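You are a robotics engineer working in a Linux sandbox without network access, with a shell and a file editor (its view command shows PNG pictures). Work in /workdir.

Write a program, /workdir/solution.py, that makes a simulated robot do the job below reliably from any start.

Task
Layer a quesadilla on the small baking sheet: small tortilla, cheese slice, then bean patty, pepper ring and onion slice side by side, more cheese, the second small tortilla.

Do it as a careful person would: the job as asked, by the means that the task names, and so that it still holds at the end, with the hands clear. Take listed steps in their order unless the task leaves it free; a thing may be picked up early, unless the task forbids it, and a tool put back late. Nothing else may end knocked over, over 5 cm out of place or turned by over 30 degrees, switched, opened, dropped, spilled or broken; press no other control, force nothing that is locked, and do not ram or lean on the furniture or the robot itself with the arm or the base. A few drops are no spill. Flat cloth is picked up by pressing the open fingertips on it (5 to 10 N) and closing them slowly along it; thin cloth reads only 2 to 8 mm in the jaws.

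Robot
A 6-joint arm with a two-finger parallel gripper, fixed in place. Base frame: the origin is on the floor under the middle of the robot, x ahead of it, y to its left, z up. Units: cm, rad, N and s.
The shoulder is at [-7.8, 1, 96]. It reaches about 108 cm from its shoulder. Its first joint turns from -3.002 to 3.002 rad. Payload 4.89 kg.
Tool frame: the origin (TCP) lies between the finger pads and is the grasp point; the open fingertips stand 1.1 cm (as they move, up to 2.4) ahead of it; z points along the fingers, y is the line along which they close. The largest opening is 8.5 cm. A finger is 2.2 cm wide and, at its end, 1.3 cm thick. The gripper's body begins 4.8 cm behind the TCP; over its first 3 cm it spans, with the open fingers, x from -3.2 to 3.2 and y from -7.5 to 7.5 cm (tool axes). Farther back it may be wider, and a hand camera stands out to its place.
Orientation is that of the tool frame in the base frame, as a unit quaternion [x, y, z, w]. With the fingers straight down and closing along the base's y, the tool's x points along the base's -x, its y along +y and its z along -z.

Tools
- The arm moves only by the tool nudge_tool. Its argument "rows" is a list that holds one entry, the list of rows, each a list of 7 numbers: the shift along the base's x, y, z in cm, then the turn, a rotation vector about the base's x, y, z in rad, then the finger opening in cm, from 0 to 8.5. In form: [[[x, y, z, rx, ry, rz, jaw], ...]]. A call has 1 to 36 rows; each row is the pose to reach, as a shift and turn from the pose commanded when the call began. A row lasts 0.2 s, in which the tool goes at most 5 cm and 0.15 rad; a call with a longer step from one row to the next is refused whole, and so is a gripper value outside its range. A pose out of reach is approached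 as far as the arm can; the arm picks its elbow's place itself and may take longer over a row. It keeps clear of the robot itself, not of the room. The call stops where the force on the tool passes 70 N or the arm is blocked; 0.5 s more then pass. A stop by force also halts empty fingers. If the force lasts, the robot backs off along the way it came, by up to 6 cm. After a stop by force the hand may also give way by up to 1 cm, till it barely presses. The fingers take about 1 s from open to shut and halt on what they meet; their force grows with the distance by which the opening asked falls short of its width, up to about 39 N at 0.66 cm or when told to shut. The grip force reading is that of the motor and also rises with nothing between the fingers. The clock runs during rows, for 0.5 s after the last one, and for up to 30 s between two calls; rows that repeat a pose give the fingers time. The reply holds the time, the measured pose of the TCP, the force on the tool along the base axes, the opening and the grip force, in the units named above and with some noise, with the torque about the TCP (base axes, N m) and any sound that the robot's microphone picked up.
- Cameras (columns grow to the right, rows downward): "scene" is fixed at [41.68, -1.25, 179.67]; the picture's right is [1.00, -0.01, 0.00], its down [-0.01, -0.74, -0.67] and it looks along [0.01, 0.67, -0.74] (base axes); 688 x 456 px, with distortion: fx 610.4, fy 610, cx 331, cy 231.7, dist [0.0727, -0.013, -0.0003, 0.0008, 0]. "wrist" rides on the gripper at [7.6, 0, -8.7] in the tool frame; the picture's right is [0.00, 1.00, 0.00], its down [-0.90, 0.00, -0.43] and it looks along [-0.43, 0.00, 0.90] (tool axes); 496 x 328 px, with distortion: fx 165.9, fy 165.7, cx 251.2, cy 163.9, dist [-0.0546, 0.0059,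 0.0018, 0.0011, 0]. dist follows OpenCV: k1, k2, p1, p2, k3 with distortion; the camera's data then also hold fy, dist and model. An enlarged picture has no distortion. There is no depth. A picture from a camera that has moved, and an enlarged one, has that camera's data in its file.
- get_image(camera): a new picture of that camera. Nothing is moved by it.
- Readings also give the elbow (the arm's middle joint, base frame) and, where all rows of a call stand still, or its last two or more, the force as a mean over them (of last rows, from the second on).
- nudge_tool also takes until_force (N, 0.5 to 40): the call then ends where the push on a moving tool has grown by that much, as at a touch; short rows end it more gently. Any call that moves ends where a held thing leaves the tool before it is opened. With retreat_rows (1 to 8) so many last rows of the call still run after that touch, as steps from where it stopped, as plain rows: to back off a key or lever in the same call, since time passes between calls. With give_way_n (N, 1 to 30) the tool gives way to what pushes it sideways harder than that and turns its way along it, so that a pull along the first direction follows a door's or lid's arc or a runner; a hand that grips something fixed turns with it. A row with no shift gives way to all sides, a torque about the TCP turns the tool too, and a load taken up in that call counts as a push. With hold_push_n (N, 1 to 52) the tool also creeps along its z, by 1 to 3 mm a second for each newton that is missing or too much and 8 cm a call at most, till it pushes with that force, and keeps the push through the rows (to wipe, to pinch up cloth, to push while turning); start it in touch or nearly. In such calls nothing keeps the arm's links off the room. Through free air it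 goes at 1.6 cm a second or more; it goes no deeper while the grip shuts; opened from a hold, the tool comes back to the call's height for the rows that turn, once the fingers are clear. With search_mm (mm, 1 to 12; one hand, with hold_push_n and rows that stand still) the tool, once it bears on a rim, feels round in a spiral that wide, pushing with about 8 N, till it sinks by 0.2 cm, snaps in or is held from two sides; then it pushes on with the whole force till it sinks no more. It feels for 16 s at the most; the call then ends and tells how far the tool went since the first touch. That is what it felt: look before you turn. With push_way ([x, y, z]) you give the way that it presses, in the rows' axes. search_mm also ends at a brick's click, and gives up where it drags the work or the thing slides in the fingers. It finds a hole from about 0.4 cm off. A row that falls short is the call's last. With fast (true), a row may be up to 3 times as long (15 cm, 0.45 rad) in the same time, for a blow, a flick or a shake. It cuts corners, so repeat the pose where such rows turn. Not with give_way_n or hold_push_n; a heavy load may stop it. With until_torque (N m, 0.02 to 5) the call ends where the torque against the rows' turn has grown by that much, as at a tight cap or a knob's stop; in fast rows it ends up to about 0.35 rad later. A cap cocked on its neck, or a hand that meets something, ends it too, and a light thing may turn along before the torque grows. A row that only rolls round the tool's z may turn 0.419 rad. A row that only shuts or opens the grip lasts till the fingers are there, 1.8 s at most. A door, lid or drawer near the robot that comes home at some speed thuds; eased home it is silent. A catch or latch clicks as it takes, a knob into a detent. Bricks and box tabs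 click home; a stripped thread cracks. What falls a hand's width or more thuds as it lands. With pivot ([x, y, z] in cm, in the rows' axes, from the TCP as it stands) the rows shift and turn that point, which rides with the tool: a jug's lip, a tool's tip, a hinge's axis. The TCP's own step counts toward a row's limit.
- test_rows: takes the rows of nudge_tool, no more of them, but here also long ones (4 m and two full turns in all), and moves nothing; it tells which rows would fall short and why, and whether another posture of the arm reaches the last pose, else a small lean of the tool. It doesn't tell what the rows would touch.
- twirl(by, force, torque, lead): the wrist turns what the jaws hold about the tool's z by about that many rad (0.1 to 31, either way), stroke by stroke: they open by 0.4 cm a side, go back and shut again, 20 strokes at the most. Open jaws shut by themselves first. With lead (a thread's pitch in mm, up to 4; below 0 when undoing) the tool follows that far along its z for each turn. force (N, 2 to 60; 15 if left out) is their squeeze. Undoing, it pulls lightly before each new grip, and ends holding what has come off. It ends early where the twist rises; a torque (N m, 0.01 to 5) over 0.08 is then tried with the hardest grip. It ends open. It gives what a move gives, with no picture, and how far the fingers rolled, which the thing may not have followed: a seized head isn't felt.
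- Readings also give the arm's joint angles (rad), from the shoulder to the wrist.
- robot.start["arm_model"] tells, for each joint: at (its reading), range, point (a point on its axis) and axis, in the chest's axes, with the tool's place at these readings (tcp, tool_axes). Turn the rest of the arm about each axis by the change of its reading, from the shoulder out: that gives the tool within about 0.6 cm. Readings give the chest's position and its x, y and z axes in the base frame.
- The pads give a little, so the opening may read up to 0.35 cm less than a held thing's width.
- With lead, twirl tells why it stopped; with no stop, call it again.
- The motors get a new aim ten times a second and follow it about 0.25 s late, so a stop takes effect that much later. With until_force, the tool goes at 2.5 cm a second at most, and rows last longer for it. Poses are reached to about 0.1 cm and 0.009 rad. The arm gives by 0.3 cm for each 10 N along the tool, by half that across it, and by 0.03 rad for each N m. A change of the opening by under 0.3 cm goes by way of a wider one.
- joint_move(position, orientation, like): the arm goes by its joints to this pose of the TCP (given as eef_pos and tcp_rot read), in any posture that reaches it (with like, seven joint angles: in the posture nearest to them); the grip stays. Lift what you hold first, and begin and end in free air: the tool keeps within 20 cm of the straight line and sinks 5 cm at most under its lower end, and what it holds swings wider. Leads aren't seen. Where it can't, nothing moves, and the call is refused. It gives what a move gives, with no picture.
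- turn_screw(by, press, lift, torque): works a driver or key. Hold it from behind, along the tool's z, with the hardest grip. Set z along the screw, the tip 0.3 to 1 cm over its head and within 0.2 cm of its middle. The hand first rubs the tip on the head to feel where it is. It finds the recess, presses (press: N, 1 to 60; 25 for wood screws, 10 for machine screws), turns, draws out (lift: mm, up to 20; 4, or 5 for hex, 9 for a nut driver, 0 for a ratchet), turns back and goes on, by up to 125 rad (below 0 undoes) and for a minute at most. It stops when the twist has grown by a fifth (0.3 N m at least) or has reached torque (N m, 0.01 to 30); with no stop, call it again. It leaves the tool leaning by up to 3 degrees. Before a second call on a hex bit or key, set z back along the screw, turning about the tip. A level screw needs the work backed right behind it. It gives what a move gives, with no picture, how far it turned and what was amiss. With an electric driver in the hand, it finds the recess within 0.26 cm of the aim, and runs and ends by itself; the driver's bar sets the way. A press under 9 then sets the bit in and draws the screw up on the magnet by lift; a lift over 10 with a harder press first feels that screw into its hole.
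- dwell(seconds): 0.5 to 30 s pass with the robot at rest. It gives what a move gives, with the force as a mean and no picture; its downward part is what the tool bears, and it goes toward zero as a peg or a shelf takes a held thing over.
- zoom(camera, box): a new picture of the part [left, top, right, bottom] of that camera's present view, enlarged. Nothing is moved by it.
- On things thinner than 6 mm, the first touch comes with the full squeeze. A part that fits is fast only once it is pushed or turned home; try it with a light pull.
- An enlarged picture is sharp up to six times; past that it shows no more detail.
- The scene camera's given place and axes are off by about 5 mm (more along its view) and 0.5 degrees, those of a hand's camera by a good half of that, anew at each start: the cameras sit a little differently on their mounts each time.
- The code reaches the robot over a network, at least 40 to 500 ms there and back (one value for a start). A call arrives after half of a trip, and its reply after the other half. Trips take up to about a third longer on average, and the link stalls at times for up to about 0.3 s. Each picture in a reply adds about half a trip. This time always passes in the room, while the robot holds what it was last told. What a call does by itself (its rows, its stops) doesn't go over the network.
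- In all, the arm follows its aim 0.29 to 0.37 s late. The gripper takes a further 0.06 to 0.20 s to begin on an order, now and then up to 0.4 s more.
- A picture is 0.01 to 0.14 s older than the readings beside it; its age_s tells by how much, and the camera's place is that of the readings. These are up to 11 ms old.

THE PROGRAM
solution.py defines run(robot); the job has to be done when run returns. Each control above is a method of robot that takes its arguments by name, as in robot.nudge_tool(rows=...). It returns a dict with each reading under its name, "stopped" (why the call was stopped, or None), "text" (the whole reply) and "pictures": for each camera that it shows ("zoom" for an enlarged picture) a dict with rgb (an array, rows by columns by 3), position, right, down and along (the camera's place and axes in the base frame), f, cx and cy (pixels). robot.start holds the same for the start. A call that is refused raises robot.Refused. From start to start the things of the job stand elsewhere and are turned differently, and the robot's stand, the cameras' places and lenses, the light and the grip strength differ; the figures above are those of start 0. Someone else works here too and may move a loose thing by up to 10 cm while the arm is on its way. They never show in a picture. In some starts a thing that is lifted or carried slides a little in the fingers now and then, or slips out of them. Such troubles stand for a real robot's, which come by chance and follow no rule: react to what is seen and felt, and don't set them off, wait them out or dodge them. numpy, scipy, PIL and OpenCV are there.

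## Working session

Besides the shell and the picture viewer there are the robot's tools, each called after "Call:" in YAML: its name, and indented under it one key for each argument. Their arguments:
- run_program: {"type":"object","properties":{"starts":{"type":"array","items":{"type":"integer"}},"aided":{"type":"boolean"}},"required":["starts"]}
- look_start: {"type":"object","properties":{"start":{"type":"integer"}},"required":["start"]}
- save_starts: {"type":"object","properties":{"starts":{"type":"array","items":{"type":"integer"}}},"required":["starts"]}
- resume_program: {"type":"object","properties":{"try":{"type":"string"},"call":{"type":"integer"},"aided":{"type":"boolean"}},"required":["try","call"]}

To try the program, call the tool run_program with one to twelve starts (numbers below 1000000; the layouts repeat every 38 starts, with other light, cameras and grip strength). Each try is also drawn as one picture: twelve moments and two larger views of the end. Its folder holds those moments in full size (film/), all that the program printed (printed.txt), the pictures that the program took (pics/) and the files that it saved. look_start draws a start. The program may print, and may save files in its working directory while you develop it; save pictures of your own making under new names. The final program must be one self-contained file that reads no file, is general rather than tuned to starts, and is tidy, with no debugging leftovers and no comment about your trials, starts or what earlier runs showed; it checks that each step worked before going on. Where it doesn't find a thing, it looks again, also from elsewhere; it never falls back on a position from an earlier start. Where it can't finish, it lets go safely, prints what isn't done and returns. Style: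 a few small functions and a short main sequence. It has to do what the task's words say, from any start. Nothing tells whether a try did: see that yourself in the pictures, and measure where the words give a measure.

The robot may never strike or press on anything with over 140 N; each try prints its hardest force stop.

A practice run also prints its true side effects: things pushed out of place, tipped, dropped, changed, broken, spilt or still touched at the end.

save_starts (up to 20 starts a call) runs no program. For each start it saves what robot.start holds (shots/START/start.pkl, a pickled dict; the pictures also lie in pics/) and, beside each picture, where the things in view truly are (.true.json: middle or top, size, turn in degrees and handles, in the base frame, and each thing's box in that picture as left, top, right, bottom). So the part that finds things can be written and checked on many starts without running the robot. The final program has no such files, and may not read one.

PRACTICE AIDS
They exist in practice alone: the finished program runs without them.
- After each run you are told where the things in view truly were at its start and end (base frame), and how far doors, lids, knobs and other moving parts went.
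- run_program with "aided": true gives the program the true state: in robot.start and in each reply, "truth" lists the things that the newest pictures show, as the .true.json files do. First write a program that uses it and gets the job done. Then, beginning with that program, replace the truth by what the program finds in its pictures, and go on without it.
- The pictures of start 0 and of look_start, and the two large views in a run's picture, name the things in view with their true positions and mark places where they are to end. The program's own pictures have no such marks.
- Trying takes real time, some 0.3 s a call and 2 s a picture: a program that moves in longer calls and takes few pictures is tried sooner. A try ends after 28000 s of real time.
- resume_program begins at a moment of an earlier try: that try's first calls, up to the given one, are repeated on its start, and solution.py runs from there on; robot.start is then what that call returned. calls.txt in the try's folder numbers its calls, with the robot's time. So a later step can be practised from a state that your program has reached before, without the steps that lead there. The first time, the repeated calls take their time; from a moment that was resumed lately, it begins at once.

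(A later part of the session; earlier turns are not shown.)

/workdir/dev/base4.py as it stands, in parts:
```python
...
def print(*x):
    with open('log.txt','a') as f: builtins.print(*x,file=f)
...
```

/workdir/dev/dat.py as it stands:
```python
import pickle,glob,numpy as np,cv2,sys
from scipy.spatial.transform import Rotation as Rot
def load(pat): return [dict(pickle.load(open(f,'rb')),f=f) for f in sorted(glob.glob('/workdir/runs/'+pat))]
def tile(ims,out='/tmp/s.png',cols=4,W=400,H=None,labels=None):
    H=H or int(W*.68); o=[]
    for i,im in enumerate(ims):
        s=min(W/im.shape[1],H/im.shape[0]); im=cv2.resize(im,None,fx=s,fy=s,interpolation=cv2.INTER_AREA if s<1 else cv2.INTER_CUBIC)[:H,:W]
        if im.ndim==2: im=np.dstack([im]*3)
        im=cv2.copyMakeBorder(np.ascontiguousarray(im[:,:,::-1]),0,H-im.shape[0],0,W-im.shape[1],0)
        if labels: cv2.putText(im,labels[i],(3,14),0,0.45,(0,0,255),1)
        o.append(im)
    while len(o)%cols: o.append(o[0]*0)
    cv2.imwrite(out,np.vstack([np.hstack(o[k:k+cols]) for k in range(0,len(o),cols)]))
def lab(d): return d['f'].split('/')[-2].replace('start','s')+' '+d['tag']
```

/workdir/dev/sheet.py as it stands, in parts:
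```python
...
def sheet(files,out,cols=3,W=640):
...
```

View /tmp/s.png

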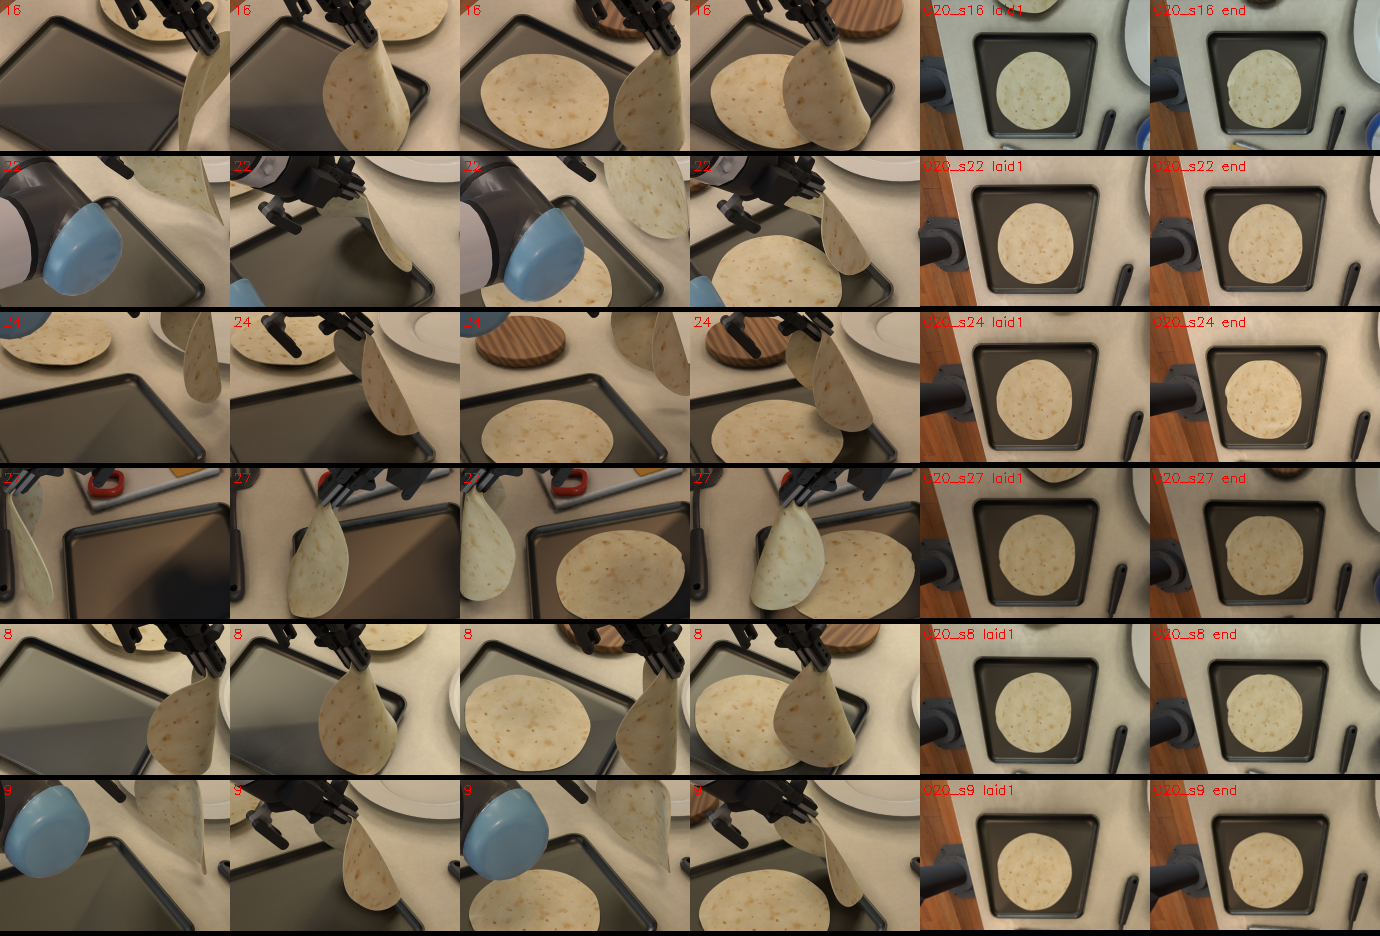

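```bash
cd /workdir/dev; cat > v0.py <<'EOF'
import numpy as np, cv2, pickle, json, glob
from dat import *
def project(pic, P):
    d = np.asarray(P, float)-pic['position']; z = np.maximum(d@pic['along'], 1e-3)
    x, y = d@pic['right']/z, d@pic['down']/z
    k1, k2, p1, p2, k3 = pic.get('dist', [0]*5); r = np.minimum(x*x+y*y, 4); s = 1+r*(k1+r*(k2+r*k3))
    return np.stack([pic['cx']+pic['f']*(x*s+2*p1*x*y+p2*(r+2*x*x)), pic['cy']+pic.get('fy', pic['f'])*(y*s+2*p2*x*y+p1*(r+2*y*y))], -1)
def top(pic, c, half, px=8):
    g = np.arange(-half*px, half*px+1)/px; X, Y = np.meshgrid(g, g)
    uv = project(pic, np.stack([X, Y, 0*X], -1)+c).astype(np.float32)
    return cv2.remap(pic['rgb'], uv[..., 0], uv[..., 1], cv2.INTER_LINEAR)
def shot(s):
    st = pickle.load(open(f'/workdir/shots/{s}/start.pkl', 'rb'))
    return st['pictures']['scene'], json.load(open(f'/workdir/shots/{s}/pics/000_scene.true.json'))['things']
EOF
python - <<'EOF'
from v0 import *
import collections
def white(rgb):
    p=rgb[::3,::3].reshape(-1,3).astype(float)+4
    k=p[(p[:,2]>0.55*p[:,0])&(p[:,2]<1.2*p[:,0])]; k=k[k[:,1]>=np.percentile(k[:,1],55)]
    return np.median(k,0)
def samp(pic,P,r):
    pts=np.array([np.array(P)+[rr*np.cos(t),rr*np.sin(t),0] for t in np.arange(0,6.28,.3) for rr in r]); uv=project(pic,pts).round().astype(int)
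    h,w=pic['rgb'].shape[:2]; ok=(uv[:,0]>=0)&(uv[:,0]<w)&(uv[:,1]>=0)&(uv[:,1]<h)
    if ok.mean()<.9: return None
    return np.median(pic['rgb'][uv[ok,1],uv[ok,0]].astype(float)+4,0)
for kind in ('scene','wrist'):
    S=collections.defaultdict(list)
    if kind=='scene': D=[shot(s) for s in range(38)]
    else: D=[(d['pic'],d['truth']) for d in load('0[01][567]_*/d*.pkl') if d['tag'] in('sheet','stack','cheese0','patty','ring','onion')]
    for pic,T in D:
        W=white(pic['rgb']); S['W'].append([np.log(W[0]/W[1]),np.log(W[2]/W[1]),W[1]])
        for t in T:
            n=t['name']; c=np.array(t['centre'])
            L={'small tortilla':[('tort',93.5,[2,4,6]),('around',91.5,[11])],'cheese slice':[('cheese',93,[1,2,3])],'red pepper ring':[('ring',94.1,[2.3]),('board',92.9,[4])],'onion slice':[('onion',94.1,[.5,1,1.5,2])],'black bean patty':[('patty',94.1,[.5,1,1.5,2])],'small baking sheet':[('sheet',92,[3,6,8]),('rim',93,[10])]}.get(n,[])
            if n!='small baking sheet' and abs(c[2]-93.3)>.35: continue
            for k,z,r in L:
                m=samp(pic,[c[0],c[1],z],r)
                if m is not None: q=np.log(m/W); S[k].append([q[0]-q[1],q[2]-q[1],q[1]])
    print(kind)
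    for k,v in S.items(): print('%-7s'%k,len(v),*[np.percentile(np.array(v)[:,i],[0,8,50,92,100]).round(2) for i in range(3)])
ims=[];L=[]
for s in range(38):
    pic,T=shot(s); c=np.array([t for t in T if 'sheet' in t['name']][0]['centre']); W=white(pic['rgb'])
    ims.append((W[1],s,top(pic,[c[0]+5,c[1]+2,93.3],36,4)))
ims.sort(key=lambda x:x[0]); ims=ims[:3]+ims[-7:]
tile([i[2][::-1] for i in ims],cols=5,W=290,H=290,labels=[str(i[1]) for i in ims])
EOF
```

```text
scene
W       38 [0.   0.05 0.1  0.13 0.17] [-0.2  -0.18 -0.16 -0.13 -0.07] [171.   177.84 203.   237.   259.  ]
tort    76 [-0.05 -0.02  0.    0.03  0.09] [-0.15 -0.11 -0.1  -0.07 -0.05] [-0.16 -0.03  0.06  0.12  0.14]
around  56 [-0.02 -0.02 -0.    0.02  0.09] [-0.09 -0.05 -0.02  0.01  0.02] [-0.19 -0.07  0.01  0.06  0.09]
cheese  76 [0.22 0.24 0.27 0.31 0.33] [-1.01 -0.91 -0.79 -0.59 -0.47] [-0.46 -0.42 -0.31 -0.26 -0.23]
ring    38 [0.01 0.05 0.52 1.06 1.09] [-0.29 -0.24 -0.05  0.02  0.04] [-1.65 -1.38 -0.84 -0.19 -0.1 ]
board   38 [-0.03  0.    0.02  0.05  0.09] [-0.09 -0.02  0.02  0.06  0.14] [-0.46 -0.29 -0.13 -0.08 -0.05]
onion   38 [0.02 0.03 0.05 0.09 0.1 ] [-0.04  0.02  0.04  0.06  0.07] [-0.36 -0.29 -0.18 -0.1  -0.08]
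patty   38 [0.02 0.05 0.14 0.18 0.2 ] [-0.4  -0.35 -0.14 -0.05  0.01] [-1.55 -1.46 -1.2  -0.92 -0.55]
sheet   38 [-0.14 -0.03  0.02  0.08  0.13] [-0.07 -0.06 -0.03  0.04  0.17] [-1.4  -1.22 -0.89 -0.69 -0.51]
rim     38 [-0.05 -0.04  0.02  0.07  0.1 ] [-0.08 -0.06 -0.01  0.06  0.11] [-1.42 -1.24 -0.96 -0.75 -0.69]
wrist
W       144 [-0.02  0.03  0.11  0.14  0.19] [-0.21 -0.19 -0.15 -0.11 -0.04] [136.   148.88 182.5  224.56 241.  ]
sheet   28 [0.02 0.03 0.04 0.07 0.07] [-0.05 -0.05 -0.04 -0.02 -0.02] [-1.09 -1.05 -1.02 -1.   -0.99]
rim     28 [0.01 0.02 0.06 0.07 0.08] [-0.08 -0.07 -0.04 -0.01  0.01] [-1.16 -1.14 -1.06 -1.02 -0.97]
tort    56 [0.01 0.02 0.02 0.04 0.04] [-0.11 -0.1  -0.08 -0.07 -0.06] [-0.07 -0.06 -0.04 -0.02 -0.01]
around  56 [-0.01 -0.    0.01  0.03  0.03] [-0.03 -0.02 -0.    0.02  0.04] [-0.1  -0.09 -0.06 -0.05 -0.03]
cheese  45 [0.23 0.24 0.26 0.28 0.29] [-0.87 -0.85 -0.77 -0.61 -0.55] [-0.33 -0.3  -0.24 -0.19 -0.14]
ring    66 [0.1  0.42 1.12 1.25 1.27] [-0.53 -0.46 -0.3   0.01  0.1 ] [-1.58 -1.47 -1.36 -0.62 -0.29]
board   63 [-0.04 -0.02  0.    0.02  0.04] [-0.08 -0.02  0.01  0.05  0.08] [-0.46 -0.24 -0.07 -0.01  0.04]
onion   88 [-0.01  0.01  0.02  0.04  0.04] [-0.03 -0.02  0.01  0.05  0.07] [-0.45 -0.22 -0.09 -0.01  0.02]
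patty   25 [0.04 0.07 0.12 0.16 0.21] [-0.24 -0.21 -0.07 -0.03 -0.02] [-1.59 -1.54 -1.38 -1.29 -1.24]
```

View /tmp/s.png

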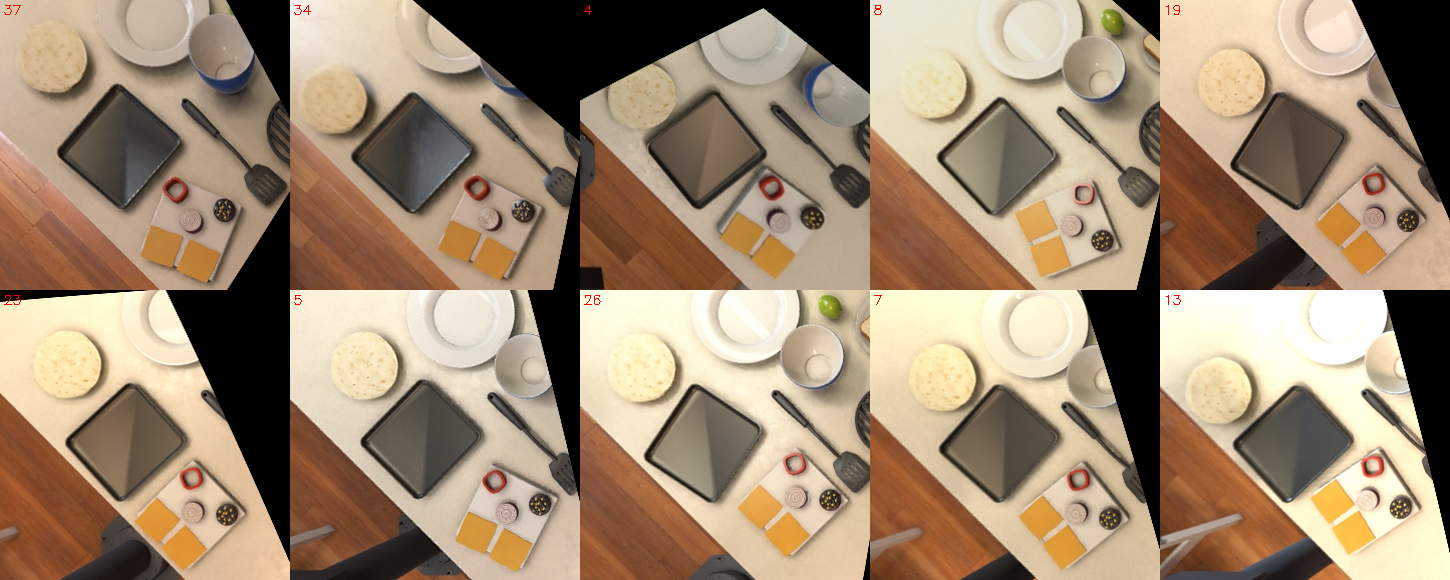

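```bash
cd /workdir/dev; python - <<'EOF'
from v0 import *
def white(rgb):
    p=rgb[::3,::3].reshape(-1,3).astype(float)+4
    k=p[(p[:,2]>0.55*p[:,0])&(p[:,2]<1.2*p[:,0])]; k=k[k[:,1]>=np.percentile(k[:,1],55)]
    return np.median(k,0)
for s in (9,17,18):
    print(s,[(d['tag'],*white(d['pic']['rgb']).astype(int).tolist()) for d in load(f'015_start{s}/d*.pkl') if d['tag'] in ('cal0','sheet','stack','laid1','ring','laidring','tort2','end')])
D=load('015_*/d*slid.pkl'); A=[];B=[];C=[]
for d in D:
    W=white(load(d['f'].split('/')[-2]+'/d*sheet.pkl')[0]['pic']['rgb'])
    c=np.array([t for t in d['truth'] if 'tort' in t['name']][-1]['centre']); im=top(d['pic'],c,11,12)
    q=np.log((cv2.GaussianBlur(im.astype(np.float32),(0,0),1)+4)/W); b=q[...,2]-q[...,1]; l=q[...,1]
    A.append(im); B.append(np.clip(128-(b+.04)*1000,0,255).astype(np.uint8)); C.append(np.clip(200+l*400,0,255).astype(np.uint8))
tile(A+B+C,cols=6,W=230,H=230); print(d['pic']['rgb'].shape,d['pic']['f'])
EOF
```

```text
9 [('cal0', 200, 179, 151), ('sheet', 228, 206, 171), ('stack', 245, 224, 182), ('laid1', 240, 215, 173), ('ring', 240, 217, 188), ('laidring', 248, 221, 178), ('tort2', 247, 226, 184), ('end', 224, 200, 162)]
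17 [('cal0', 224, 202, 175), ('sheet', 251, 231, 197), ('stack', 250, 233, 195), ('laid1', 241, 218, 179), ('ring', 239, 219, 195), ('laidring', 234, 212, 176), ('tort2', 255, 238, 199), ('end', 231, 210, 174)]
18 [('cal0', 164, 146, 126), ('sheet', 185, 166, 137), ('stack', 216, 195, 162), ('laid1', 188, 167, 136), ('ring', 171, 156, 139), ('laidring', 187, 167, 136), ('tort2', 200, 181, 150), ('end', 192, 172, 142)]
(324, 496, 3) 274.5
```

View /tmp/s.png

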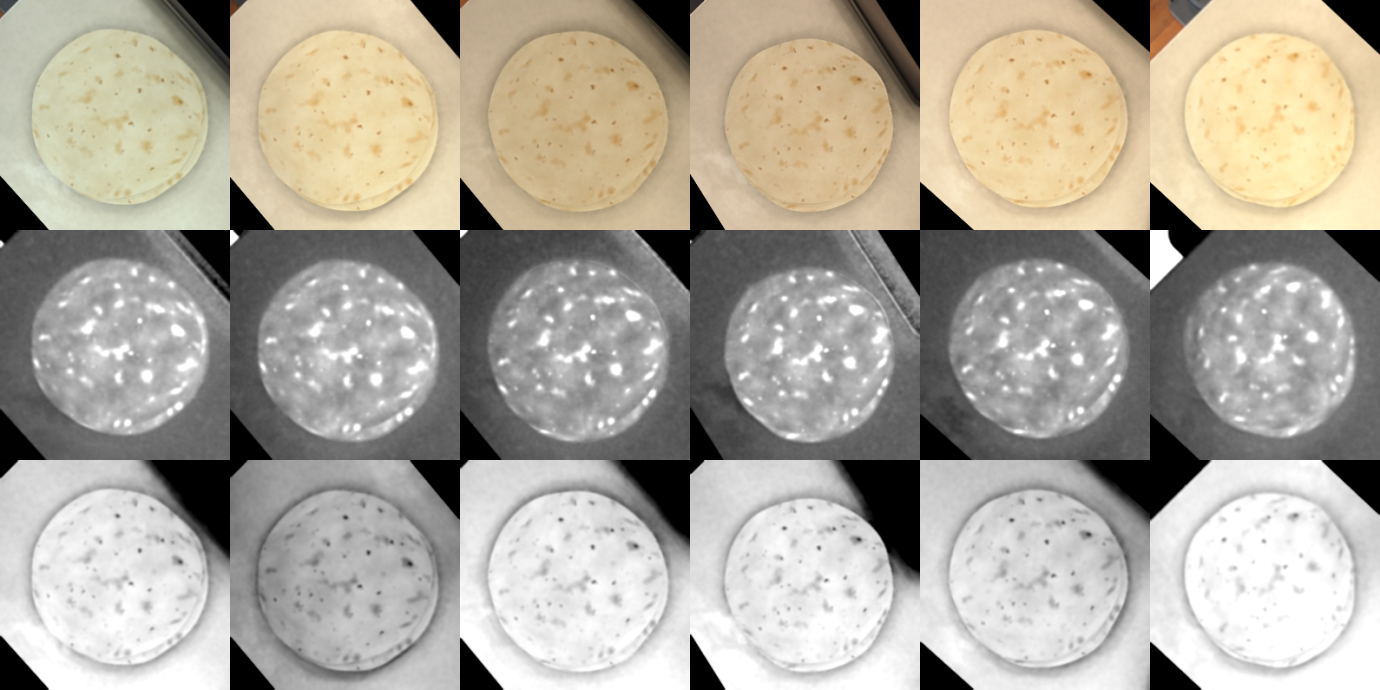

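```bash
mkdir -p /workdir/dev/src; cd /workdir/dev/src; cat > 1_head.py <<'EOF'
"""Layers a quesadilla on the small baking sheet. Lengths are in cm, angles in rad."""
from collections import namedtuple

import cv2
import numpy as np
from scipy.spatial.transform import Rotation

UP = np.array([0.0, 0.0, 1.0])
COUNTER = 91.5                      # height of the worktop
SHEET_FLOOR = COUNTER + 0.4
TORTILLA_RADIUS = 8.2
CHEESE_HALF = 4.0
TOPPING_HEIGHT = 1.2


class Trouble(Exception):
    """A step did not work; it may be tried again."""


def unit(angle):
    return np.array([np.cos(angle), np.sin(angle), 0.0])


def at(place, z):
    return np.array([place[0], place[1], z], float)


def apart(a, b):
    return float(np.hypot(a[0] - b[0], a[1] - b[1]))


def bearing(place):
    return float(np.arctan2(place[1], place[0]))


def nearest_side(angle, to):
    """The quarter turn of angle that is nearest to another angle."""
    return to + (angle - to + np.pi / 4) % (np.pi / 2) - np.pi / 4
EOF
cat > 2_vision.py <<'EOF'


# ---------------------------------------------------------------- seeing

PX = 8                              # pixels per cm in a top view
Found = namedtuple("Found", "place angle quality")
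Kind = namedtuple("Kind", "evidence outline depth band angles top least")


def project(picture, points):
    """Columns and rows at which points show in a picture."""
    ray = points - np.asarray(picture["position"])
    depth = np.maximum(ray @ picture["along"], 1e-3)
    x, y = ray @ picture["right"] / depth, ray @ picture["down"] / depth
    k1, k2, p1, p2, k3 = picture.get("dist", [0] * 5)
    r = np.minimum(x * x + y * y, 4)
    scale = 1 + r * (k1 + r * (k2 + r * k3))
    x, y = (x * scale + 2 * p1 * x * y + p2 * (r + 2 * x * x),
            y * scale + 2 * p2 * x * y + p1 * (r + 2 * y * y))
    return picture["cx"] + picture["f"] * x, picture["cy"] + picture.get("fy", picture["f"]) * y


def worktop_colour(picture):
    """The median of the brighter pale pixels of a wide view."""
    rgb = picture["rgb"][::3, ::3].reshape(-1, 3) + 4.0
    pale = rgb[(rgb[:, 2] > 0.55 * rgb[:, 0]) & (rgb[:, 2] < 1.2 * rgb[:, 0])]
    return np.median(pale[pale[:, 1] >= np.percentile(pale[:, 1], 55)], axis=0)


def grid(half):
    steps = np.arange(-int(half * PX), int(half * PX) + 1) / PX
    return np.meshgrid(steps, steps)


class View:
    """A picture laid on the level plane through centre, its colours relative to the worktop's."""

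    def __init__(self, picture, white, centre, half):
        x, y = grid(half)
        self.points = np.dstack([x, y, 0 * x]) + centre
        column, row = (a.astype(np.float32) for a in project(picture, self.points))
        rows, columns = picture["rgb"].shape[:2]
        self.seen = (column > 0) & (column < columns - 1) & (row > 0) & (row < rows - 1)
        rgb = cv2.remap(picture["rgb"], column, row, cv2.INTER_LINEAR, None, cv2.BORDER_REPLICATE)
        red, green, blue = cv2.split(np.log((rgb + 4.0) / white).astype(np.float32))
        self.light, self.red, self.yellow = green, red - green, green - blue

    def distance(self, place):
        return np.hypot(self.points[..., 0] - place[0], self.points[..., 1] - place[1])

    def sample(self, image, points):
        column, row = ((points[..., i] - self.points[0, 0, i]) * PX for i in (0, 1))
        return cv2.remap(image.astype(np.float32), column.astype(np.float32), row.astype(np.float32),
                         cv2.INTER_LINEAR, None, cv2.BORDER_REPLICATE)


def above(image, level, width):
    """From -1 well below a level to 1 well above it."""
    return np.clip((image - level) / width, -1, 1)


def every(*maps):
    return np.minimum.reduce(maps)


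def blur(image, size):
    return cv2.GaussianBlur(image, (0, 0), size * PX)


def morph(image, operation, size):
    side = int(size * PX) | 1
    return cv2.morphologyEx(image, operation, cv2.getStructuringElement(cv2.MORPH_ELLIPSE, (side, side)))


def is_dark(view):
    return every(above(-view.light, 0.6, 0.15), above(-view.red, -0.3, 0.1))


def is_cheese(view):
    return every(above(view.yellow, 0.36, 0.12), above(view.red, 0.12, 0.06),
                 above(0.7 * view.yellow - view.red, 0, 0.05))


def is_tortilla(view):
    yellow = blur(view.yellow, 0.2)
    return every(above(yellow, 0.04, 0.03), above(-yellow, -0.36, 0.08), above(view.light, -0.6, 0.15),
                 above(-view.red, -0.22, 0.06))


def is_pepper(view):
    return above(view.red - 0.3 * view.yellow, 0.58, 0.15)


def is_patty(view):
    """Dark, with yellow corn in it."""
    corn = every(above(morph(view.yellow, cv2.MORPH_TOPHAT, 1.2), 0.3, 0.1),
                 above(morph(view.light, cv2.MORPH_TOPHAT, 1.2), 0.3, 0.1), -is_pepper(view))
    dotted = morph(morph(corn, cv2.MORPH_CLOSE, 2.5), cv2.MORPH_DILATE, 0.9)
    return 0.5 * (np.maximum(is_dark(view), corn) + dotted)


def is_onion(view):
    """Pale and not yellow, with thin dark lines all over."""
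    lines = above(morph(view.light, cv2.MORPH_BLACKHAT, 0.6), 0.09, 0.05)
    return every(morph(lines, cv2.MORPH_CLOSE, 0.8), above(-blur(view.yellow, 0.15), -0.05, 0.04),
                 above(blur(view.light, 0.15), -0.85, 0.15), above(-blur(view.red, 0.15), -0.3, 0.1))


def rounded(half_x, half_y, corner):
    """Signed distance to a rectangle with round corners."""
    def distance(x, y):
        x, y = np.abs(x) - half_x + corner, np.abs(y) - half_y + corner
        return np.hypot(np.maximum(x, 0), np.maximum(y, 0)) + np.minimum(np.maximum(x, y), 0) - corner
    return distance


def disc(radius):
    return rounded(radius, radius, radius)


def turns(span, step):
    return np.radians(np.arange(0, span, step))


KINDS = {
    "sheet": Kind(is_dark, rounded(11.5, 10.5, 1.5), 1.2, 1.2, turns(180, 4), COUNTER + 1.5, 0.55),
    "tortilla": Kind(is_tortilla, disc(TORTILLA_RADIUS), 4, 1.5, [0], COUNTER + 1.8, 0.55),
    "cheese": Kind(is_cheese, rounded(CHEESE_HALF, CHEESE_HALF, 0), 2, 0.6, turns(90, 3), COUNTER + 1.5, 0.6),
    "patty": Kind(is_patty, disc(2.75), 2.75, 0.7, [0], COUNTER + 2.4, 0.4),
    "pepper": Kind(is_pepper, rounded(2.7, 2.7, 1.9), 0.6, 0.6, turns(90, 6), COUNTER + 2.3, 0.5),
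    "onion": Kind(is_onion, disc(2.5), 2.5, 0.7, [0], COUNTER + 2.6, 0.45),
}


def fit(view, name, allowed=True):
    """The pose at which a kind's outline has its evidence inside and none just outside."""
    kind = KINDS[name]
    evidence = (kind.evidence(view) * view.seen).astype(np.float32)
    x, y = grid(17 if name == "sheet" else 10)
    best = Found(None, 0.0, -1.0)
    for angle in kind.angles:
        cos, sin = np.cos(angle), np.sin(angle)
        distance = kind.outline(cos * x + sin * y, cos * y - sin * x)
        inside = (distance <= 0) & (distance > -kind.depth)
        outside = (distance > 0) & (distance < kind.band)
        kernel = (inside / inside.sum() - outside / outside.sum()) / 2
        score = cv2.filter2D(evidence, -1, kernel.astype(np.float32), borderType=cv2.BORDER_CONSTANT) * allowed
        peak = np.unravel_index(score.argmax(), score.shape)
        if score[peak] > best.quality:
            best = Found(view.points[peak], float(angle), float(score[peak]))
    return best


def tortilla_rim(view, centre):
    """Points round a tortilla, where brightness and yellowness fall off most sharply."""
    angles, radii = turns(360, 3), np.arange(5, 11, 0.05)
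    rays = np.array([unit(angle) for angle in angles])
    level = np.clip(view.light + view.yellow, -0.6, 1)
    polar = view.sample(level, centre + rays[:, None] * radii[:, None])
    fall = -np.gradient(cv2.GaussianBlur(polar, (0, 0), 2, sigmaY=1), axis=1)
    reach = radii[(fall * np.exp(-((radii - TORTILLA_RADIUS) / 2) ** 2)).argmax(axis=1)]
    reach = np.median([np.roll(reach, k) for k in range(-3, 4)], axis=0)
    return centre + rays * reach[:, None]
EOF
cd ..; cat > vt.py <<'EOF'
import sys, json, collections
from dat import *
from v0 import shot
exec(open('src/1_head.py').read()); exec(open('src/2_vision.py').read())
NAME={'sheet':'sheet','tortilla':'tortilla','cheese':'cheese','patty':'patty','pepper':'pepper','onion':'onion'}
def near(T,k,p):
    c=[t for t in T if k in t['name']]
    return min(c,key=lambda t:apart(t['centre'],p)) if c else None
def pct(v,q=(0,10,50,90,100)): return np.percentile(v,q).round(2)
EOF
cat > /tmp/t1.py <<'EOF'
exec(open('vt.py').read())
import time
R=collections.defaultdict(list)
for s in range(38):
    pic,T=shot(s); W=worktop_colour(pic); t0=time.time()
    for k in KINDS:
        v=View(pic,W,at([50,60],KINDS[k].top),48); f=fit(v,k); t=near(T,k,f.place)
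        e=apart(t['centre'],f.place); R[k].append((e,f.quality))
        if e>2.5: print(s,k,round(e,1),round(f.quality,2),f.place[:2])
print(time.time()-t0)
for k,v in R.items(): v=np.array(v); print(k,pct(v[:,0]),pct(v[:,1]))
EOF
python /tmp/t1.py
```

```text
Traceback (most recent call last):
  File "/tmp/t1.py", line 1, in <module>
    exec(open('vt.py').read())
    ~~~~^^^^^^^^^^^^^^^^^^^^^^
  File "<string>", line 2, in <module>
ModuleNotFoundError: No module named 'dat'
```

```bash
cd /workdir/dev; export PYTHONPATH=/workdir/dev; nproc; python /tmp/t1.py
```

```text
2Traceback (most recent call last):
  File "/tmp/t1.py", line 1, in <module>
    exec(open('vt.py').read())
    ~~~~^^^^^^^^^^^^^^^^^^^^^^
  File "<string>", line 2, in <module>
  File "/workdir/dev/dat.py", line 1, in <module>
    import pickle,glob,numpy as np,cv2,sys
ModuleNotFoundError: No module named 'cv2'
```

```bash
cd /workdir/dev; python - < /tmp/t1.py
```

```text
3 sheet 3.3 0.58 [38.375 55.875]
3 tortilla 3.2 0.76 [27.625 76.625]
4 onion 39.4 0.31 [95.25  56.375]
8 tortilla 3.1 0.37 [33.125 83.   ]
15 tortilla 47.4 0.38 [82.375 91.5  ]
15 onion 18.4 0.13 [53.25  46.375]
16 sheet 2.9 0.6 [51.5  64.25]
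17 onion 63.8 0.1 [ 9.375 71.   ]
21 tortilla 56.3 0.34 [72.125 96.75 ]
24 sheet 2.9 0.59 [48.25  46.875]
25 onion 50.8 0.1 [91.125 86.875]
27 onion 55.5 0.1 [34.375 93.375]
32 onion 59.5 0.1 [13.    86.125]
33 patty 2.5 0.44 [76.   41.25]
33 onion 19.1 0.15 [56.    25.375]
37 sheet 3.3 0.57 [53.875 56.875]
37 tortilla 3.1 0.47 [37.625 77.25 ]
7.450380563735962
sheet [0.2  0.48 0.86 2.18 3.26] [0.53 0.57 0.64 0.74 0.79]
tortilla [ 0.22  0.51  0.95  3.08 56.32] [0.33 0.38 0.5  0.63 0.77]
cheese [0.2  0.4  0.7  1.61 1.74] [0.78 0.8  0.9  0.93 0.94]
patty [0.04 0.29 0.74 1.44 2.51] [0.38 0.41 0.63 0.73 0.76]
pepper [0.11 0.26 0.72 1.51 2.23] [0.14 0.47 0.69 0.77 0.81]
onion [ 0.21  0.4   1.01 42.79 63.82] [0.1  0.12 0.49 0.75 0.8 ]
```

```bash
cd /workdir/dev; cat > /tmp/t2.py <<'EOF'
exec(open('vt.py').read())
R=collections.defaultdict(list); N=collections.defaultdict(list); bad=[]
TAG={'cal0':'cheese','cal1':'cheese','cheese0':'cheese','cheese1':'cheese','laidcheese0':'cheese','laidcheese1':'cheese','sheet':'sheet','laid1':'sheet','stack':'tortilla','tort2':'tortilla','patty':'patty','ring':'pepper','onion':'onion','laidpatty':'patty','laidring':'pepper','laidonion':'onion','pattypre':'patty','ringpre':'pepper','onionpre':'onion'}
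for r in sorted(glob.glob('/workdir/runs/0[01][57]_*')):
    D=load(r.split('/')[-1]+'/d*.pkl')
    if len(D)<20: continue
    W=worktop_colour([d for d in D if d['tag']=='sheet'][0]['pic']); rows=[]
    for d in D:
        k=TAG.get(d['tag'])
        if not k or ('017' in r and 'laid' in d['tag']): continue
        P=np.array(d['P']); t=near(d['truth'],k,P)
        if t is None: continue
        z=KINDS[k].top
        if 'laid' in d['tag'] and k!='sheet': z=t['centre'][2]+(z-93.5 if k!='cheese' else 0)
        if d['tag']=='laidcheese1': t=max([t for t in d['truth'] if 'cheese' in t['name']],key=lambda t:t['centre'][2]); z=93.6
        v=View(d['pic'],W,at(P,z),24); f=fit(v,k,v.distance(P)<6); M=Rot.from_quat(d['q']).as_matrix()
        e=(at(f.place,0)-at(t['centre'],0))@M; da=np.degrees(nearest_side(f.angle-np.radians(t.get('yaw',0)),0))
        rows.append((d['tag'],e[:2],f.quality,da,d))
        if d['tag'] in('sheet','stack','cheese0','ring','laidring') and ('015' in r):
            for k2 in KINDS:
                v=View(d['pic'],W,at(P,KINDS[k2].top),24); al=np.ones(v.seen.shape,bool)
                for t in d['truth']:
                    if k2 in t['name']: al&=v.distance(t['centre'])>(14 if k2 in('sheet','tortilla') else 6)
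                N[k2].append(fit(v,k2,al).quality)
    b=np.mean([e for tag,e,*_ in rows if tag in('cheese0','cheese1','cal0','cal1')],0); R['bias'].append((*b,0,0))
    for tag,e,q,da,d in rows:
        R[tag].append((*(e-b),q,da))
        if np.hypot(*(e-b))>0.6 or q<KINDS[TAG[tag]].least+.05: bad.append(lab(d)+' %.1f %.2f'%(np.hypot(*(e-b)),q))
for k,v in R.items(): v=np.array(v); print('%-12s'%k,len(v),'mean',v[:,:2].mean(0).round(2),'sd',v[:,:2].std(0).round(2),'q',pct(v[:,2],(0,50,100)),'ang',pct(v[:,3],(0,50,100)) if k in('sheet','ring','laidring') else '')
for k,v in N.items(): print('neg',k,pct(v,(50,90,100)))
print(len(bad),bad[:30])
EOF
python - < /tmp/t2.py
```

```text
bias         20 mean [0.02 0.  ] sd [0.18 0.2 ] q [0. 0. 0.] ang 
sheet        20 mean [0.03 0.06] sd [0.15 0.09] q [0.7  0.78 0.88] ang [-2.  1.  2.]
stack        20 mean [ 0.07 -0.35] sd [0.24 0.4 ] q [0.4  0.62 0.78] ang 
laid1        14 mean [0.04 0.04] sd [0.13 0.08] q [0.69 0.75 0.87] ang 
cheese0      20 mean [ 0.01 -0.01] sd [0.04 0.03] q [0.76 0.88 0.94] ang 
laidcheese0  14 mean [ 0.01 -0.01] sd [0.06 0.05] q [0.79 0.86 0.94] ang 
patty        20 mean [0.08 0.06] sd [0.14 0.08] q [0.57 0.77 0.82] ang 
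pattypre     20 mean [0.25 0.06] sd [0.2  0.16] q [0.44 0.7  0.81] ang 
laidpatty    14 mean [ 0.04 -0.08] sd [0.09 0.14] q [0.62 0.73 0.78] ang 
ring         20 mean [ 0.06 -0.05] sd [0.1  0.05] q [0.52 0.68 0.86] ang [-45.  33.  44.]
ringpre      20 mean [ 0.01 -0.02] sd [0.21 0.07] q [0.6  0.8  0.91] ang 
laidring     14 mean [ 0.05 -0.06] sd [0.11 0.06] q [0.54 0.68 0.77] ang [-45.   28.5  41. ]
onion        20 mean [ 0.03 -0.06] sd [0.13 0.21] q [0.53 0.61 0.73] ang 
onionpre     20 mean [0.04 0.03] sd [0.21 0.24] q [0.53 0.64 0.79] ang 
laidonion    14 mean [0.08 0.01] sd [0.12 0.05] q [0.7  0.92 0.95] ang 
cheese1      20 mean [-0.  0.] sd [0.05 0.04] q [0.76 0.89 0.95] ang 
laidcheese1  14 mean [0.02 0.03] sd [0.1 0.1] q [0.6  0.68 0.88] ang 
tort2        20 mean [-0.05  0.11] sd [0.1  0.13] q [0.4  0.69 0.83] ang 
cal0         12 mean [0.02 0.01] sd [0.04 0.03] q [0.73 0.86 0.95] ang 
cal1         12 mean [-0.03 -0.  ] sd [0.05 0.04] q [0.72 0.86 0.95] ang 
neg sheet [0.16 0.21 0.23]
neg tortilla [0.09 0.1  0.12]
neg cheese [0.13 0.16 0.22]
neg patty [0.2  0.23 0.26]
neg pepper [0.1 0.1 0.1]
neg onion [0.11 0.2  0.23]
22 ['007_s12 pattypre 0.7 0.57', '007_s3 laidcheese1 0.1 0.61', '007_s4 stack 0.6 0.57', '007_s4 laidcheese1 0.3 0.60', '007_s5 stack 0.8 0.57', '007_s5 laidcheese1 0.1 0.61', '007_s7 stack 0.6 0.59', '007_s7 pattypre 0.5 0.44', '007_s7 tort2 0.1 0.59', '007_s8 stack 1.5 0.40', '007_s8 laidcheese1 0.2 0.62', '007_s8 tort2 0.2 0.40', '015_s17 stack 0.7 0.63', '015_s18 stack 0.5 0.56', '015_s18 laidcheese1 0.2 0.63', '015_s9 ring 0.2 0.52', '015_s9 laidring 0.2 0.54', '017_s18 stack 0.4 0.56', '017_s18 onionpre 0.6 0.56', '017_s27 stack 1.1 0.44', '017_s27 tort2 0.4 0.55', '017_s8 stack 0.6 0.58']
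```

```bash
cd /workdir/dev; cat > /tmp/t3.py <<'EOF'
exec(open('vt.py').read())
A=[];B=[]
for r,tag,k,h in [('007_start8','stack','tortilla',12),('017_start27','stack','tortilla',12),('015_start9','ring','pepper',5),('015_start9','onion','onion',5),('007_start12','onion','onion',5),('007_start7','pattypre','patty',5),('007_start3','patty','patty',5),('007_start3','laidcheese1','cheese',7)]:
    W=worktop_colour(load(r+'/d*sheet.pkl')[0]['pic']); d=load(r+f'/d*_{tag}.pkl')[0]; t=near(d['truth'],k,d['P'])
    v=View(d['pic'],W,at(t['centre'],KINDS[k].top),h)
    c,rw=(a.astype(np.float32) for a in project(d['pic'],v.points)); A.append(cv2.remap(d['pic']['rgb'],c,rw,1)); B.append((KINDS[k].evidence(v)*127+128).astype(np.uint8))
tile(A+B,cols=8,W=190,H=190)
D=load('015*/d*_ring.pkl')+load('007*/d*_ring.pkl'); V=[]
for d in D:
    W=worktop_colour(load(d['f'].split('/')[-2]+'/d*sheet.pkl')[0]['pic']); t=near(d['truth'],'pepper',d['P']); V.append(View(d['pic'],W,at(t['centre'],93.8),6))
for hx,hy,c,dep in [(2.7,2.7,1.9,.6),(2.6,2.6,1.7,.6),(2.55,2.55,1.6,.55),(2.6,2.6,1.9,.5),(2.5,2.5,1.6,.5),(2.6,2.6,1.4,.5)]:
    KINDS['pepper']=KINDS['pepper']._replace(outline=rounded(hx,hy,c),depth=dep); print(hx,c,dep,pct([fit(v,'pepper').quality for v in V]))
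EOF
python - < /tmp/t3.py
```

```text
2.7 1.9 0.6 [0.52 0.56 0.68 0.78 0.86]
2.6 1.7 0.6 [0.66 0.7  0.82 0.91 0.93]
2.55 1.6 0.55 [0.7  0.75 0.87 0.91 0.92]
2.6 1.9 0.5 [0.68 0.7  0.85 0.91 0.92]
2.5 1.6 0.5 [0.79 0.83 0.9  0.92 0.92]
2.6 1.4 0.5 [0.55 0.55 0.7  0.81 0.86]
```

View /tmp/s.png

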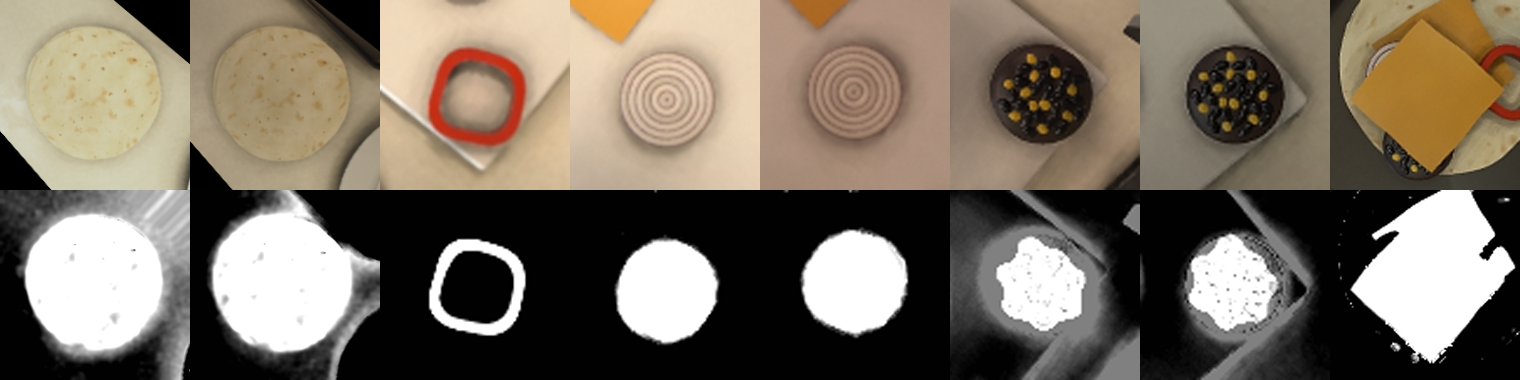

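```bash
cd /workdir/dev; cat > /tmp/t4.py <<'EOF'
exec(open('vt.py').read())
V=collections.defaultdict(list)
for r in sorted(glob.glob('/workdir/runs/0[01][57]_*')):
    D=load(r.split('/')[-1]+'/d*.pkl')
    if len(D)<20: continue
    W=worktop_colour([d for d in D if d['tag']=='sheet'][0]['pic']); b=[]
    for d in D:
        if d['tag'] in('cheese0','cheese1'):
            t=near(d['truth'],'cheese',d['P']); v=View(d['pic'],W,at(t['centre'],93),8); b.append((at(fit(v,'cheese').place,0)-at(t['centre'],0))@Rot.from_quat(d['q']).as_matrix())
    for d in D:
        k={'patty':'patty','onion':'onion','tort2':'tortilla','stack':'tortilla','slid':'tortilla','pattypre':'patty','onionpre':'onion'}.get(d['tag'])
        if k:
            t=near(d['truth'],k,d['P']); M=Rot.from_quat(d['q']).as_matrix(); c=at(t['centre'],KINDS[k].top)+at(M@np.mean(b,0),0)
            if d['tag'] in('stack','slid'): c=at(np.mean([t['centre'] for t in d['truth'] if k in t['name']],0),93.3)+at(M@np.mean(b,0),0)
            V[d['tag']].append((View(d['pic'],W,c,13 if k=='tortilla' else 6),c,M))
def ev(k,tags,msg):
    o=[]
    for tag in tags:
        R=[]
        for v,c,M in V[tag]:
            f=fit(v,k); p=f.place
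            if k=='tortilla' and 'rim' in msg: p=tortilla_rim(v,p).mean(0); p=tortilla_rim(v,p).mean(0)
            R.append((*((p-c)@M)[:2],f.quality))
        R=np.array(R); o+=[tag,R[:,:2].mean(0).round(2),R[:,:2].std(0).round(2),pct(R[:,2],(0,50))]
    print(msg,*o)
for sz,th,r in [(0.6,.09,2.7),(0.6,.14,2.5),(0.4,.08,2.5),(0.4,.05,2.5),(0.4,.11,2.5)]:
    def f(view):
        lines = above(morph(view.light, cv2.MORPH_BLACKHAT, sz), th, 0.04)
        return every(morph(lines, cv2.MORPH_CLOSE, 0.8), above(-blur(view.yellow, 0.15), -0.07, 0.04),above(blur(view.light, 0.15), -0.95, 0.15), above(-blur(view.red, 0.15), -0.3, 0.1))
    KINDS['onion']=KINDS['onion']._replace(evidence=f,outline=disc(r)); ev('onion',['onion','onionpre'],str((sz,th,r)))
for th,w,r in [(1.0,.6,2.75),(1.1,.6,2.7),(.9,.7,2.75),(1.1,.7,2.7)]:
    def f(view):
        corn = every(above(morph(view.yellow, cv2.MORPH_TOPHAT, 1.2), 0.3, 0.1),above(morph(view.light, cv2.MORPH_TOPHAT, 1.2), 0.3, 0.1), -is_pepper(view))
        dotted = morph(morph(corn, cv2.MORPH_CLOSE, 2.5), cv2.MORPH_DILATE, 0.9)
        return w*np.maximum(every(above(-view.light,th,.25),-is_pepper(view)), corn) + (1-w)*dotted
    KINDS['patty']=KINDS['patty']._replace(evidence=f,outline=disc(r)); ev('patty',['patty','pattypre'],str((th,w,r)))
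for kk,th in [(0,.04),(0.15,.04),(0.25,.04),(0.15,.03)]:
    def f(view):
        yellow = blur(view.yellow, 0.2); sh=view.light-blur(view.light,4)
        return every(above(yellow+kk*np.clip(sh,-.3,0), th, 0.03), above(-yellow, -0.36, 0.08), above(view.light, -0.7, 0.15),above(-view.red, -0.22, 0.06))
    KINDS['tortilla']=KINDS['tortilla']._replace(evidence=f); ev('tortilla',['stack','tort2'],str((kk,th)))
ev('tortilla',['stack','tort2','slid'],'rim')
EOF
python - < /tmp/t4.py
```

```text
(0.6, 0.09, 2.7) onion [ 0.01 -0.01] [0.08 0.11] [0.77 0.88] onionpre [0.08 0.01] [0.24 0.08] [0.65 0.85]
(0.6, 0.14, 2.5) onion [ 0.07 -0.05] [0.11 0.09] [0.61 0.72] onionpre [-0.04 -0.01] [0.23 0.11] [0.57 0.7 ]
(0.4, 0.08, 2.5) onion [ 0.04 -0.08] [0.09 0.05] [0.71 0.8 ] onionpre [-0.04 -0.01] [0.23 0.09] [0.64 0.76]
(0.4, 0.05, 2.5) onion [ 0.   -0.02] [0.09 0.1 ] [0.66 0.76] onionpre [-0.05 -0.01] [0.22 0.09] [0.6  0.72]
(0.4, 0.11, 2.5) onion [ 0.03 -0.07] [0.1  0.05] [0.73 0.82] onionpre [-0.04 -0.01] [0.23 0.09] [0.65 0.77]
(1.0, 0.6, 2.75) patty [ 0.07 -0.01] [0.07 0.08] [0.73 0.81] pattypre [ 0.13 -0.01] [0.19 0.08] [0.75 0.81]
(1.1, 0.6, 2.7) patty [ 0.08 -0.  ] [0.07 0.06] [0.72 0.81] pattypre [ 0.11 -0.02] [0.22 0.07] [0.75 0.81]
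(0.9, 0.7, 2.75) patty [0.06 0.  ] [0.08 0.07] [0.77 0.84] pattypre [ 0.13 -0.01] [0.18 0.08] [0.74 0.83]
(1.1, 0.7, 2.7) patty [0.08 0.  ] [0.07 0.06] [0.72 0.82] pattypre [ 0.11 -0.02] [0.22 0.07] [0.76 0.83]
(0, 0.04) stack [ 0.08 -0.03] [0.27 0.37] [0.4  0.62] tort2 [-0.04  0.1 ] [0.1  0.13] [0.39 0.69]
(0.15, 0.04) stack [ 0.01 -0.04] [0.1  0.19] [0.48 0.7 ] tort2 [-0.05  0.09] [0.12 0.09] [0.5  0.75]
(0.25, 0.04) stack [ 0.01 -0.01] [0.1  0.17] [0.51 0.71] tort2 [-0.05  0.08] [0.11 0.09] [0.58 0.78]
(0.15, 0.03) stack [ 0.08 -0.21] [0.12 0.15] [0.38 0.63] tort2 [-0.01  0.03] [0.11 0.09] [0.36 0.67]
rim stack [ 0.04 -0.01] [0.06 0.05] [0.38 0.63] tort2 [0.01 0.05] [0.06 0.06] [0.36 0.67] slid [0.04 0.1 ] [0.07 0.08] [0.49 0.6 ]
```

```bash
cd /workdir/dev; python - <<'EOF'
exec(open('vt.py').read())
R=[]
for s in range(38):
    st=pickle.load(open(f'/workdir/shots/{s}/start.pkl','rb')); p=st['pictures']['wrist']; M=Rot.from_quat(st['tcp_rot']).as_matrix()
    R.append([*(np.array(p['position'])-st['eef_pos'])@M,*np.array(p['along'])@M,p['f'],p['cx'],p['cy'],*p['rgb'].shape[:2],*st['eef_pos'],*st['chest position'],*st['pictures']['scene']['rgb'].shape[:2]])
R=np.array(R); np.set_printoptions(suppress=True,linewidth=160); print(R.min(0).round(2)); print(R.max(0).round(2)); print(type(p['position']),type(p['along']),st.keys()); print(st['arm_model'] if len(str(st['arm_model']))<1500 else str(st['arm_model'])[:1200])
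EOF
grep -h "stopped in row" ../runs/0*/log.txt | sed 's/.*stopped in row [0-9]*//' | sort | uniq -c | sort -rn | head; grep -h -o "fell short.\{0,200\}" ../runs/017_start8/calls.txt | head -2; head -c 600 ../runs/017_start8/calls.txt
```

```text
[  7.57  -0.05  -8.71  -0.43  -0.     0.9  165.9  251.2  163.9  328.   496.    -4.12  -5.88 114.98  -0.02  -0.04  95.98 456.   688.  ]
[  7.68   0.05  -8.63  -0.43   0.     0.9  165.9  251.2  163.9  328.   496.    56.06  56.04 125.17   0.02   0.03  96.02 456.   688.  ]
<class 'numpy.ndarray'> <class 'numpy.ndarray'> dict_keys(['stopped', 'text', 'time', 'eef_pos', 'tcp_rot', 'contact_force', 'wrist_torque', 'finger_gap', 'finger_force', 'joint angles', 'elbow', 'chest position', 'chest axes', 'pictures', 'arm_model'])
{'at': [-0.19478, -0.1679, 0.0, 1.52158, 1.35385, 1.57097, -0.1953], 'range': [[-2.96706, 2.96706], [-1.65806, 1.95477], [0.0, 0.0], [0.03491, 2.86234], [-1.15192, 4.76475], [-2.96706, 2.96706], [-3.05433, 3.05433]], 'point': [[6.0, 0.0, 0.0], [8.67, 13.54, 0.0], [8.67, 13.54, 0.0], [-0.83, 2.06, 41.9], [36.72, -5.35, 50.35], [39.18, 7.11, 50.35], [48.99, 5.18, 40.35]], 'axis': [[0.0, 0.0, 1.0], [0.1935, 0.9811, 0.0], [0.0, 0.0, 0.0], [0.1935, 0.9811, 0.0], [-0.1935, -0.9811, 0.0], [-0.9811, 0.1935, -0.0003], [0.0003, -0.0002, -1.0]], 'slides': [False, False, False, False, False, False, False], 'tcp': [49.0, 5.17, 26.15], 'tool_axes': [[-1.0, -0.0005, -0.0003], [-0.0005, 1.0, -0.0002], [0.0003, -0.0002, -1.0]]}
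    119 : the force on the tool changed by as much as was asked; the commanded pose now lies on the row's line, as far along as the tool got
1 2.5 s nudge_tool
2 2.9 s zoom
3 6.9 s nudge_tool
4 7.2 s zoom
5 11.3 s nudge_tool
6 11.7 s zoom
7 14.3 s nudge_tool
8 14.8 s zoom
9 16.6 s nudge_tool
10 18.3 s nudge_tool
11 21.2 s nudge_tool
12 24.1 s nudge_tool
13 25.4 s nudge_tool
14 27.1 s nudge_tool
15 27.5 s zoom
16 29.9 s nudge_tool
17 31.8 s nudge_tool
18 34.3 s nudge_tool
19 40.3 s nudge_tool
20 40.7 s zoom
21 42.7 s nudge_tool
22 44.2 s nudge_tool
23 48.0 s nudge_tool
24 48.5 s get_image
25 54.4 s nudge_tool
26 54.7 s get_image
27 55.4 s zoom
28 58.1 s nudge_tool
29 58.4 s zoom
30 60.1 s nudge_tool
31 62.0 s nudge_tool
32 64.3 s nu
```

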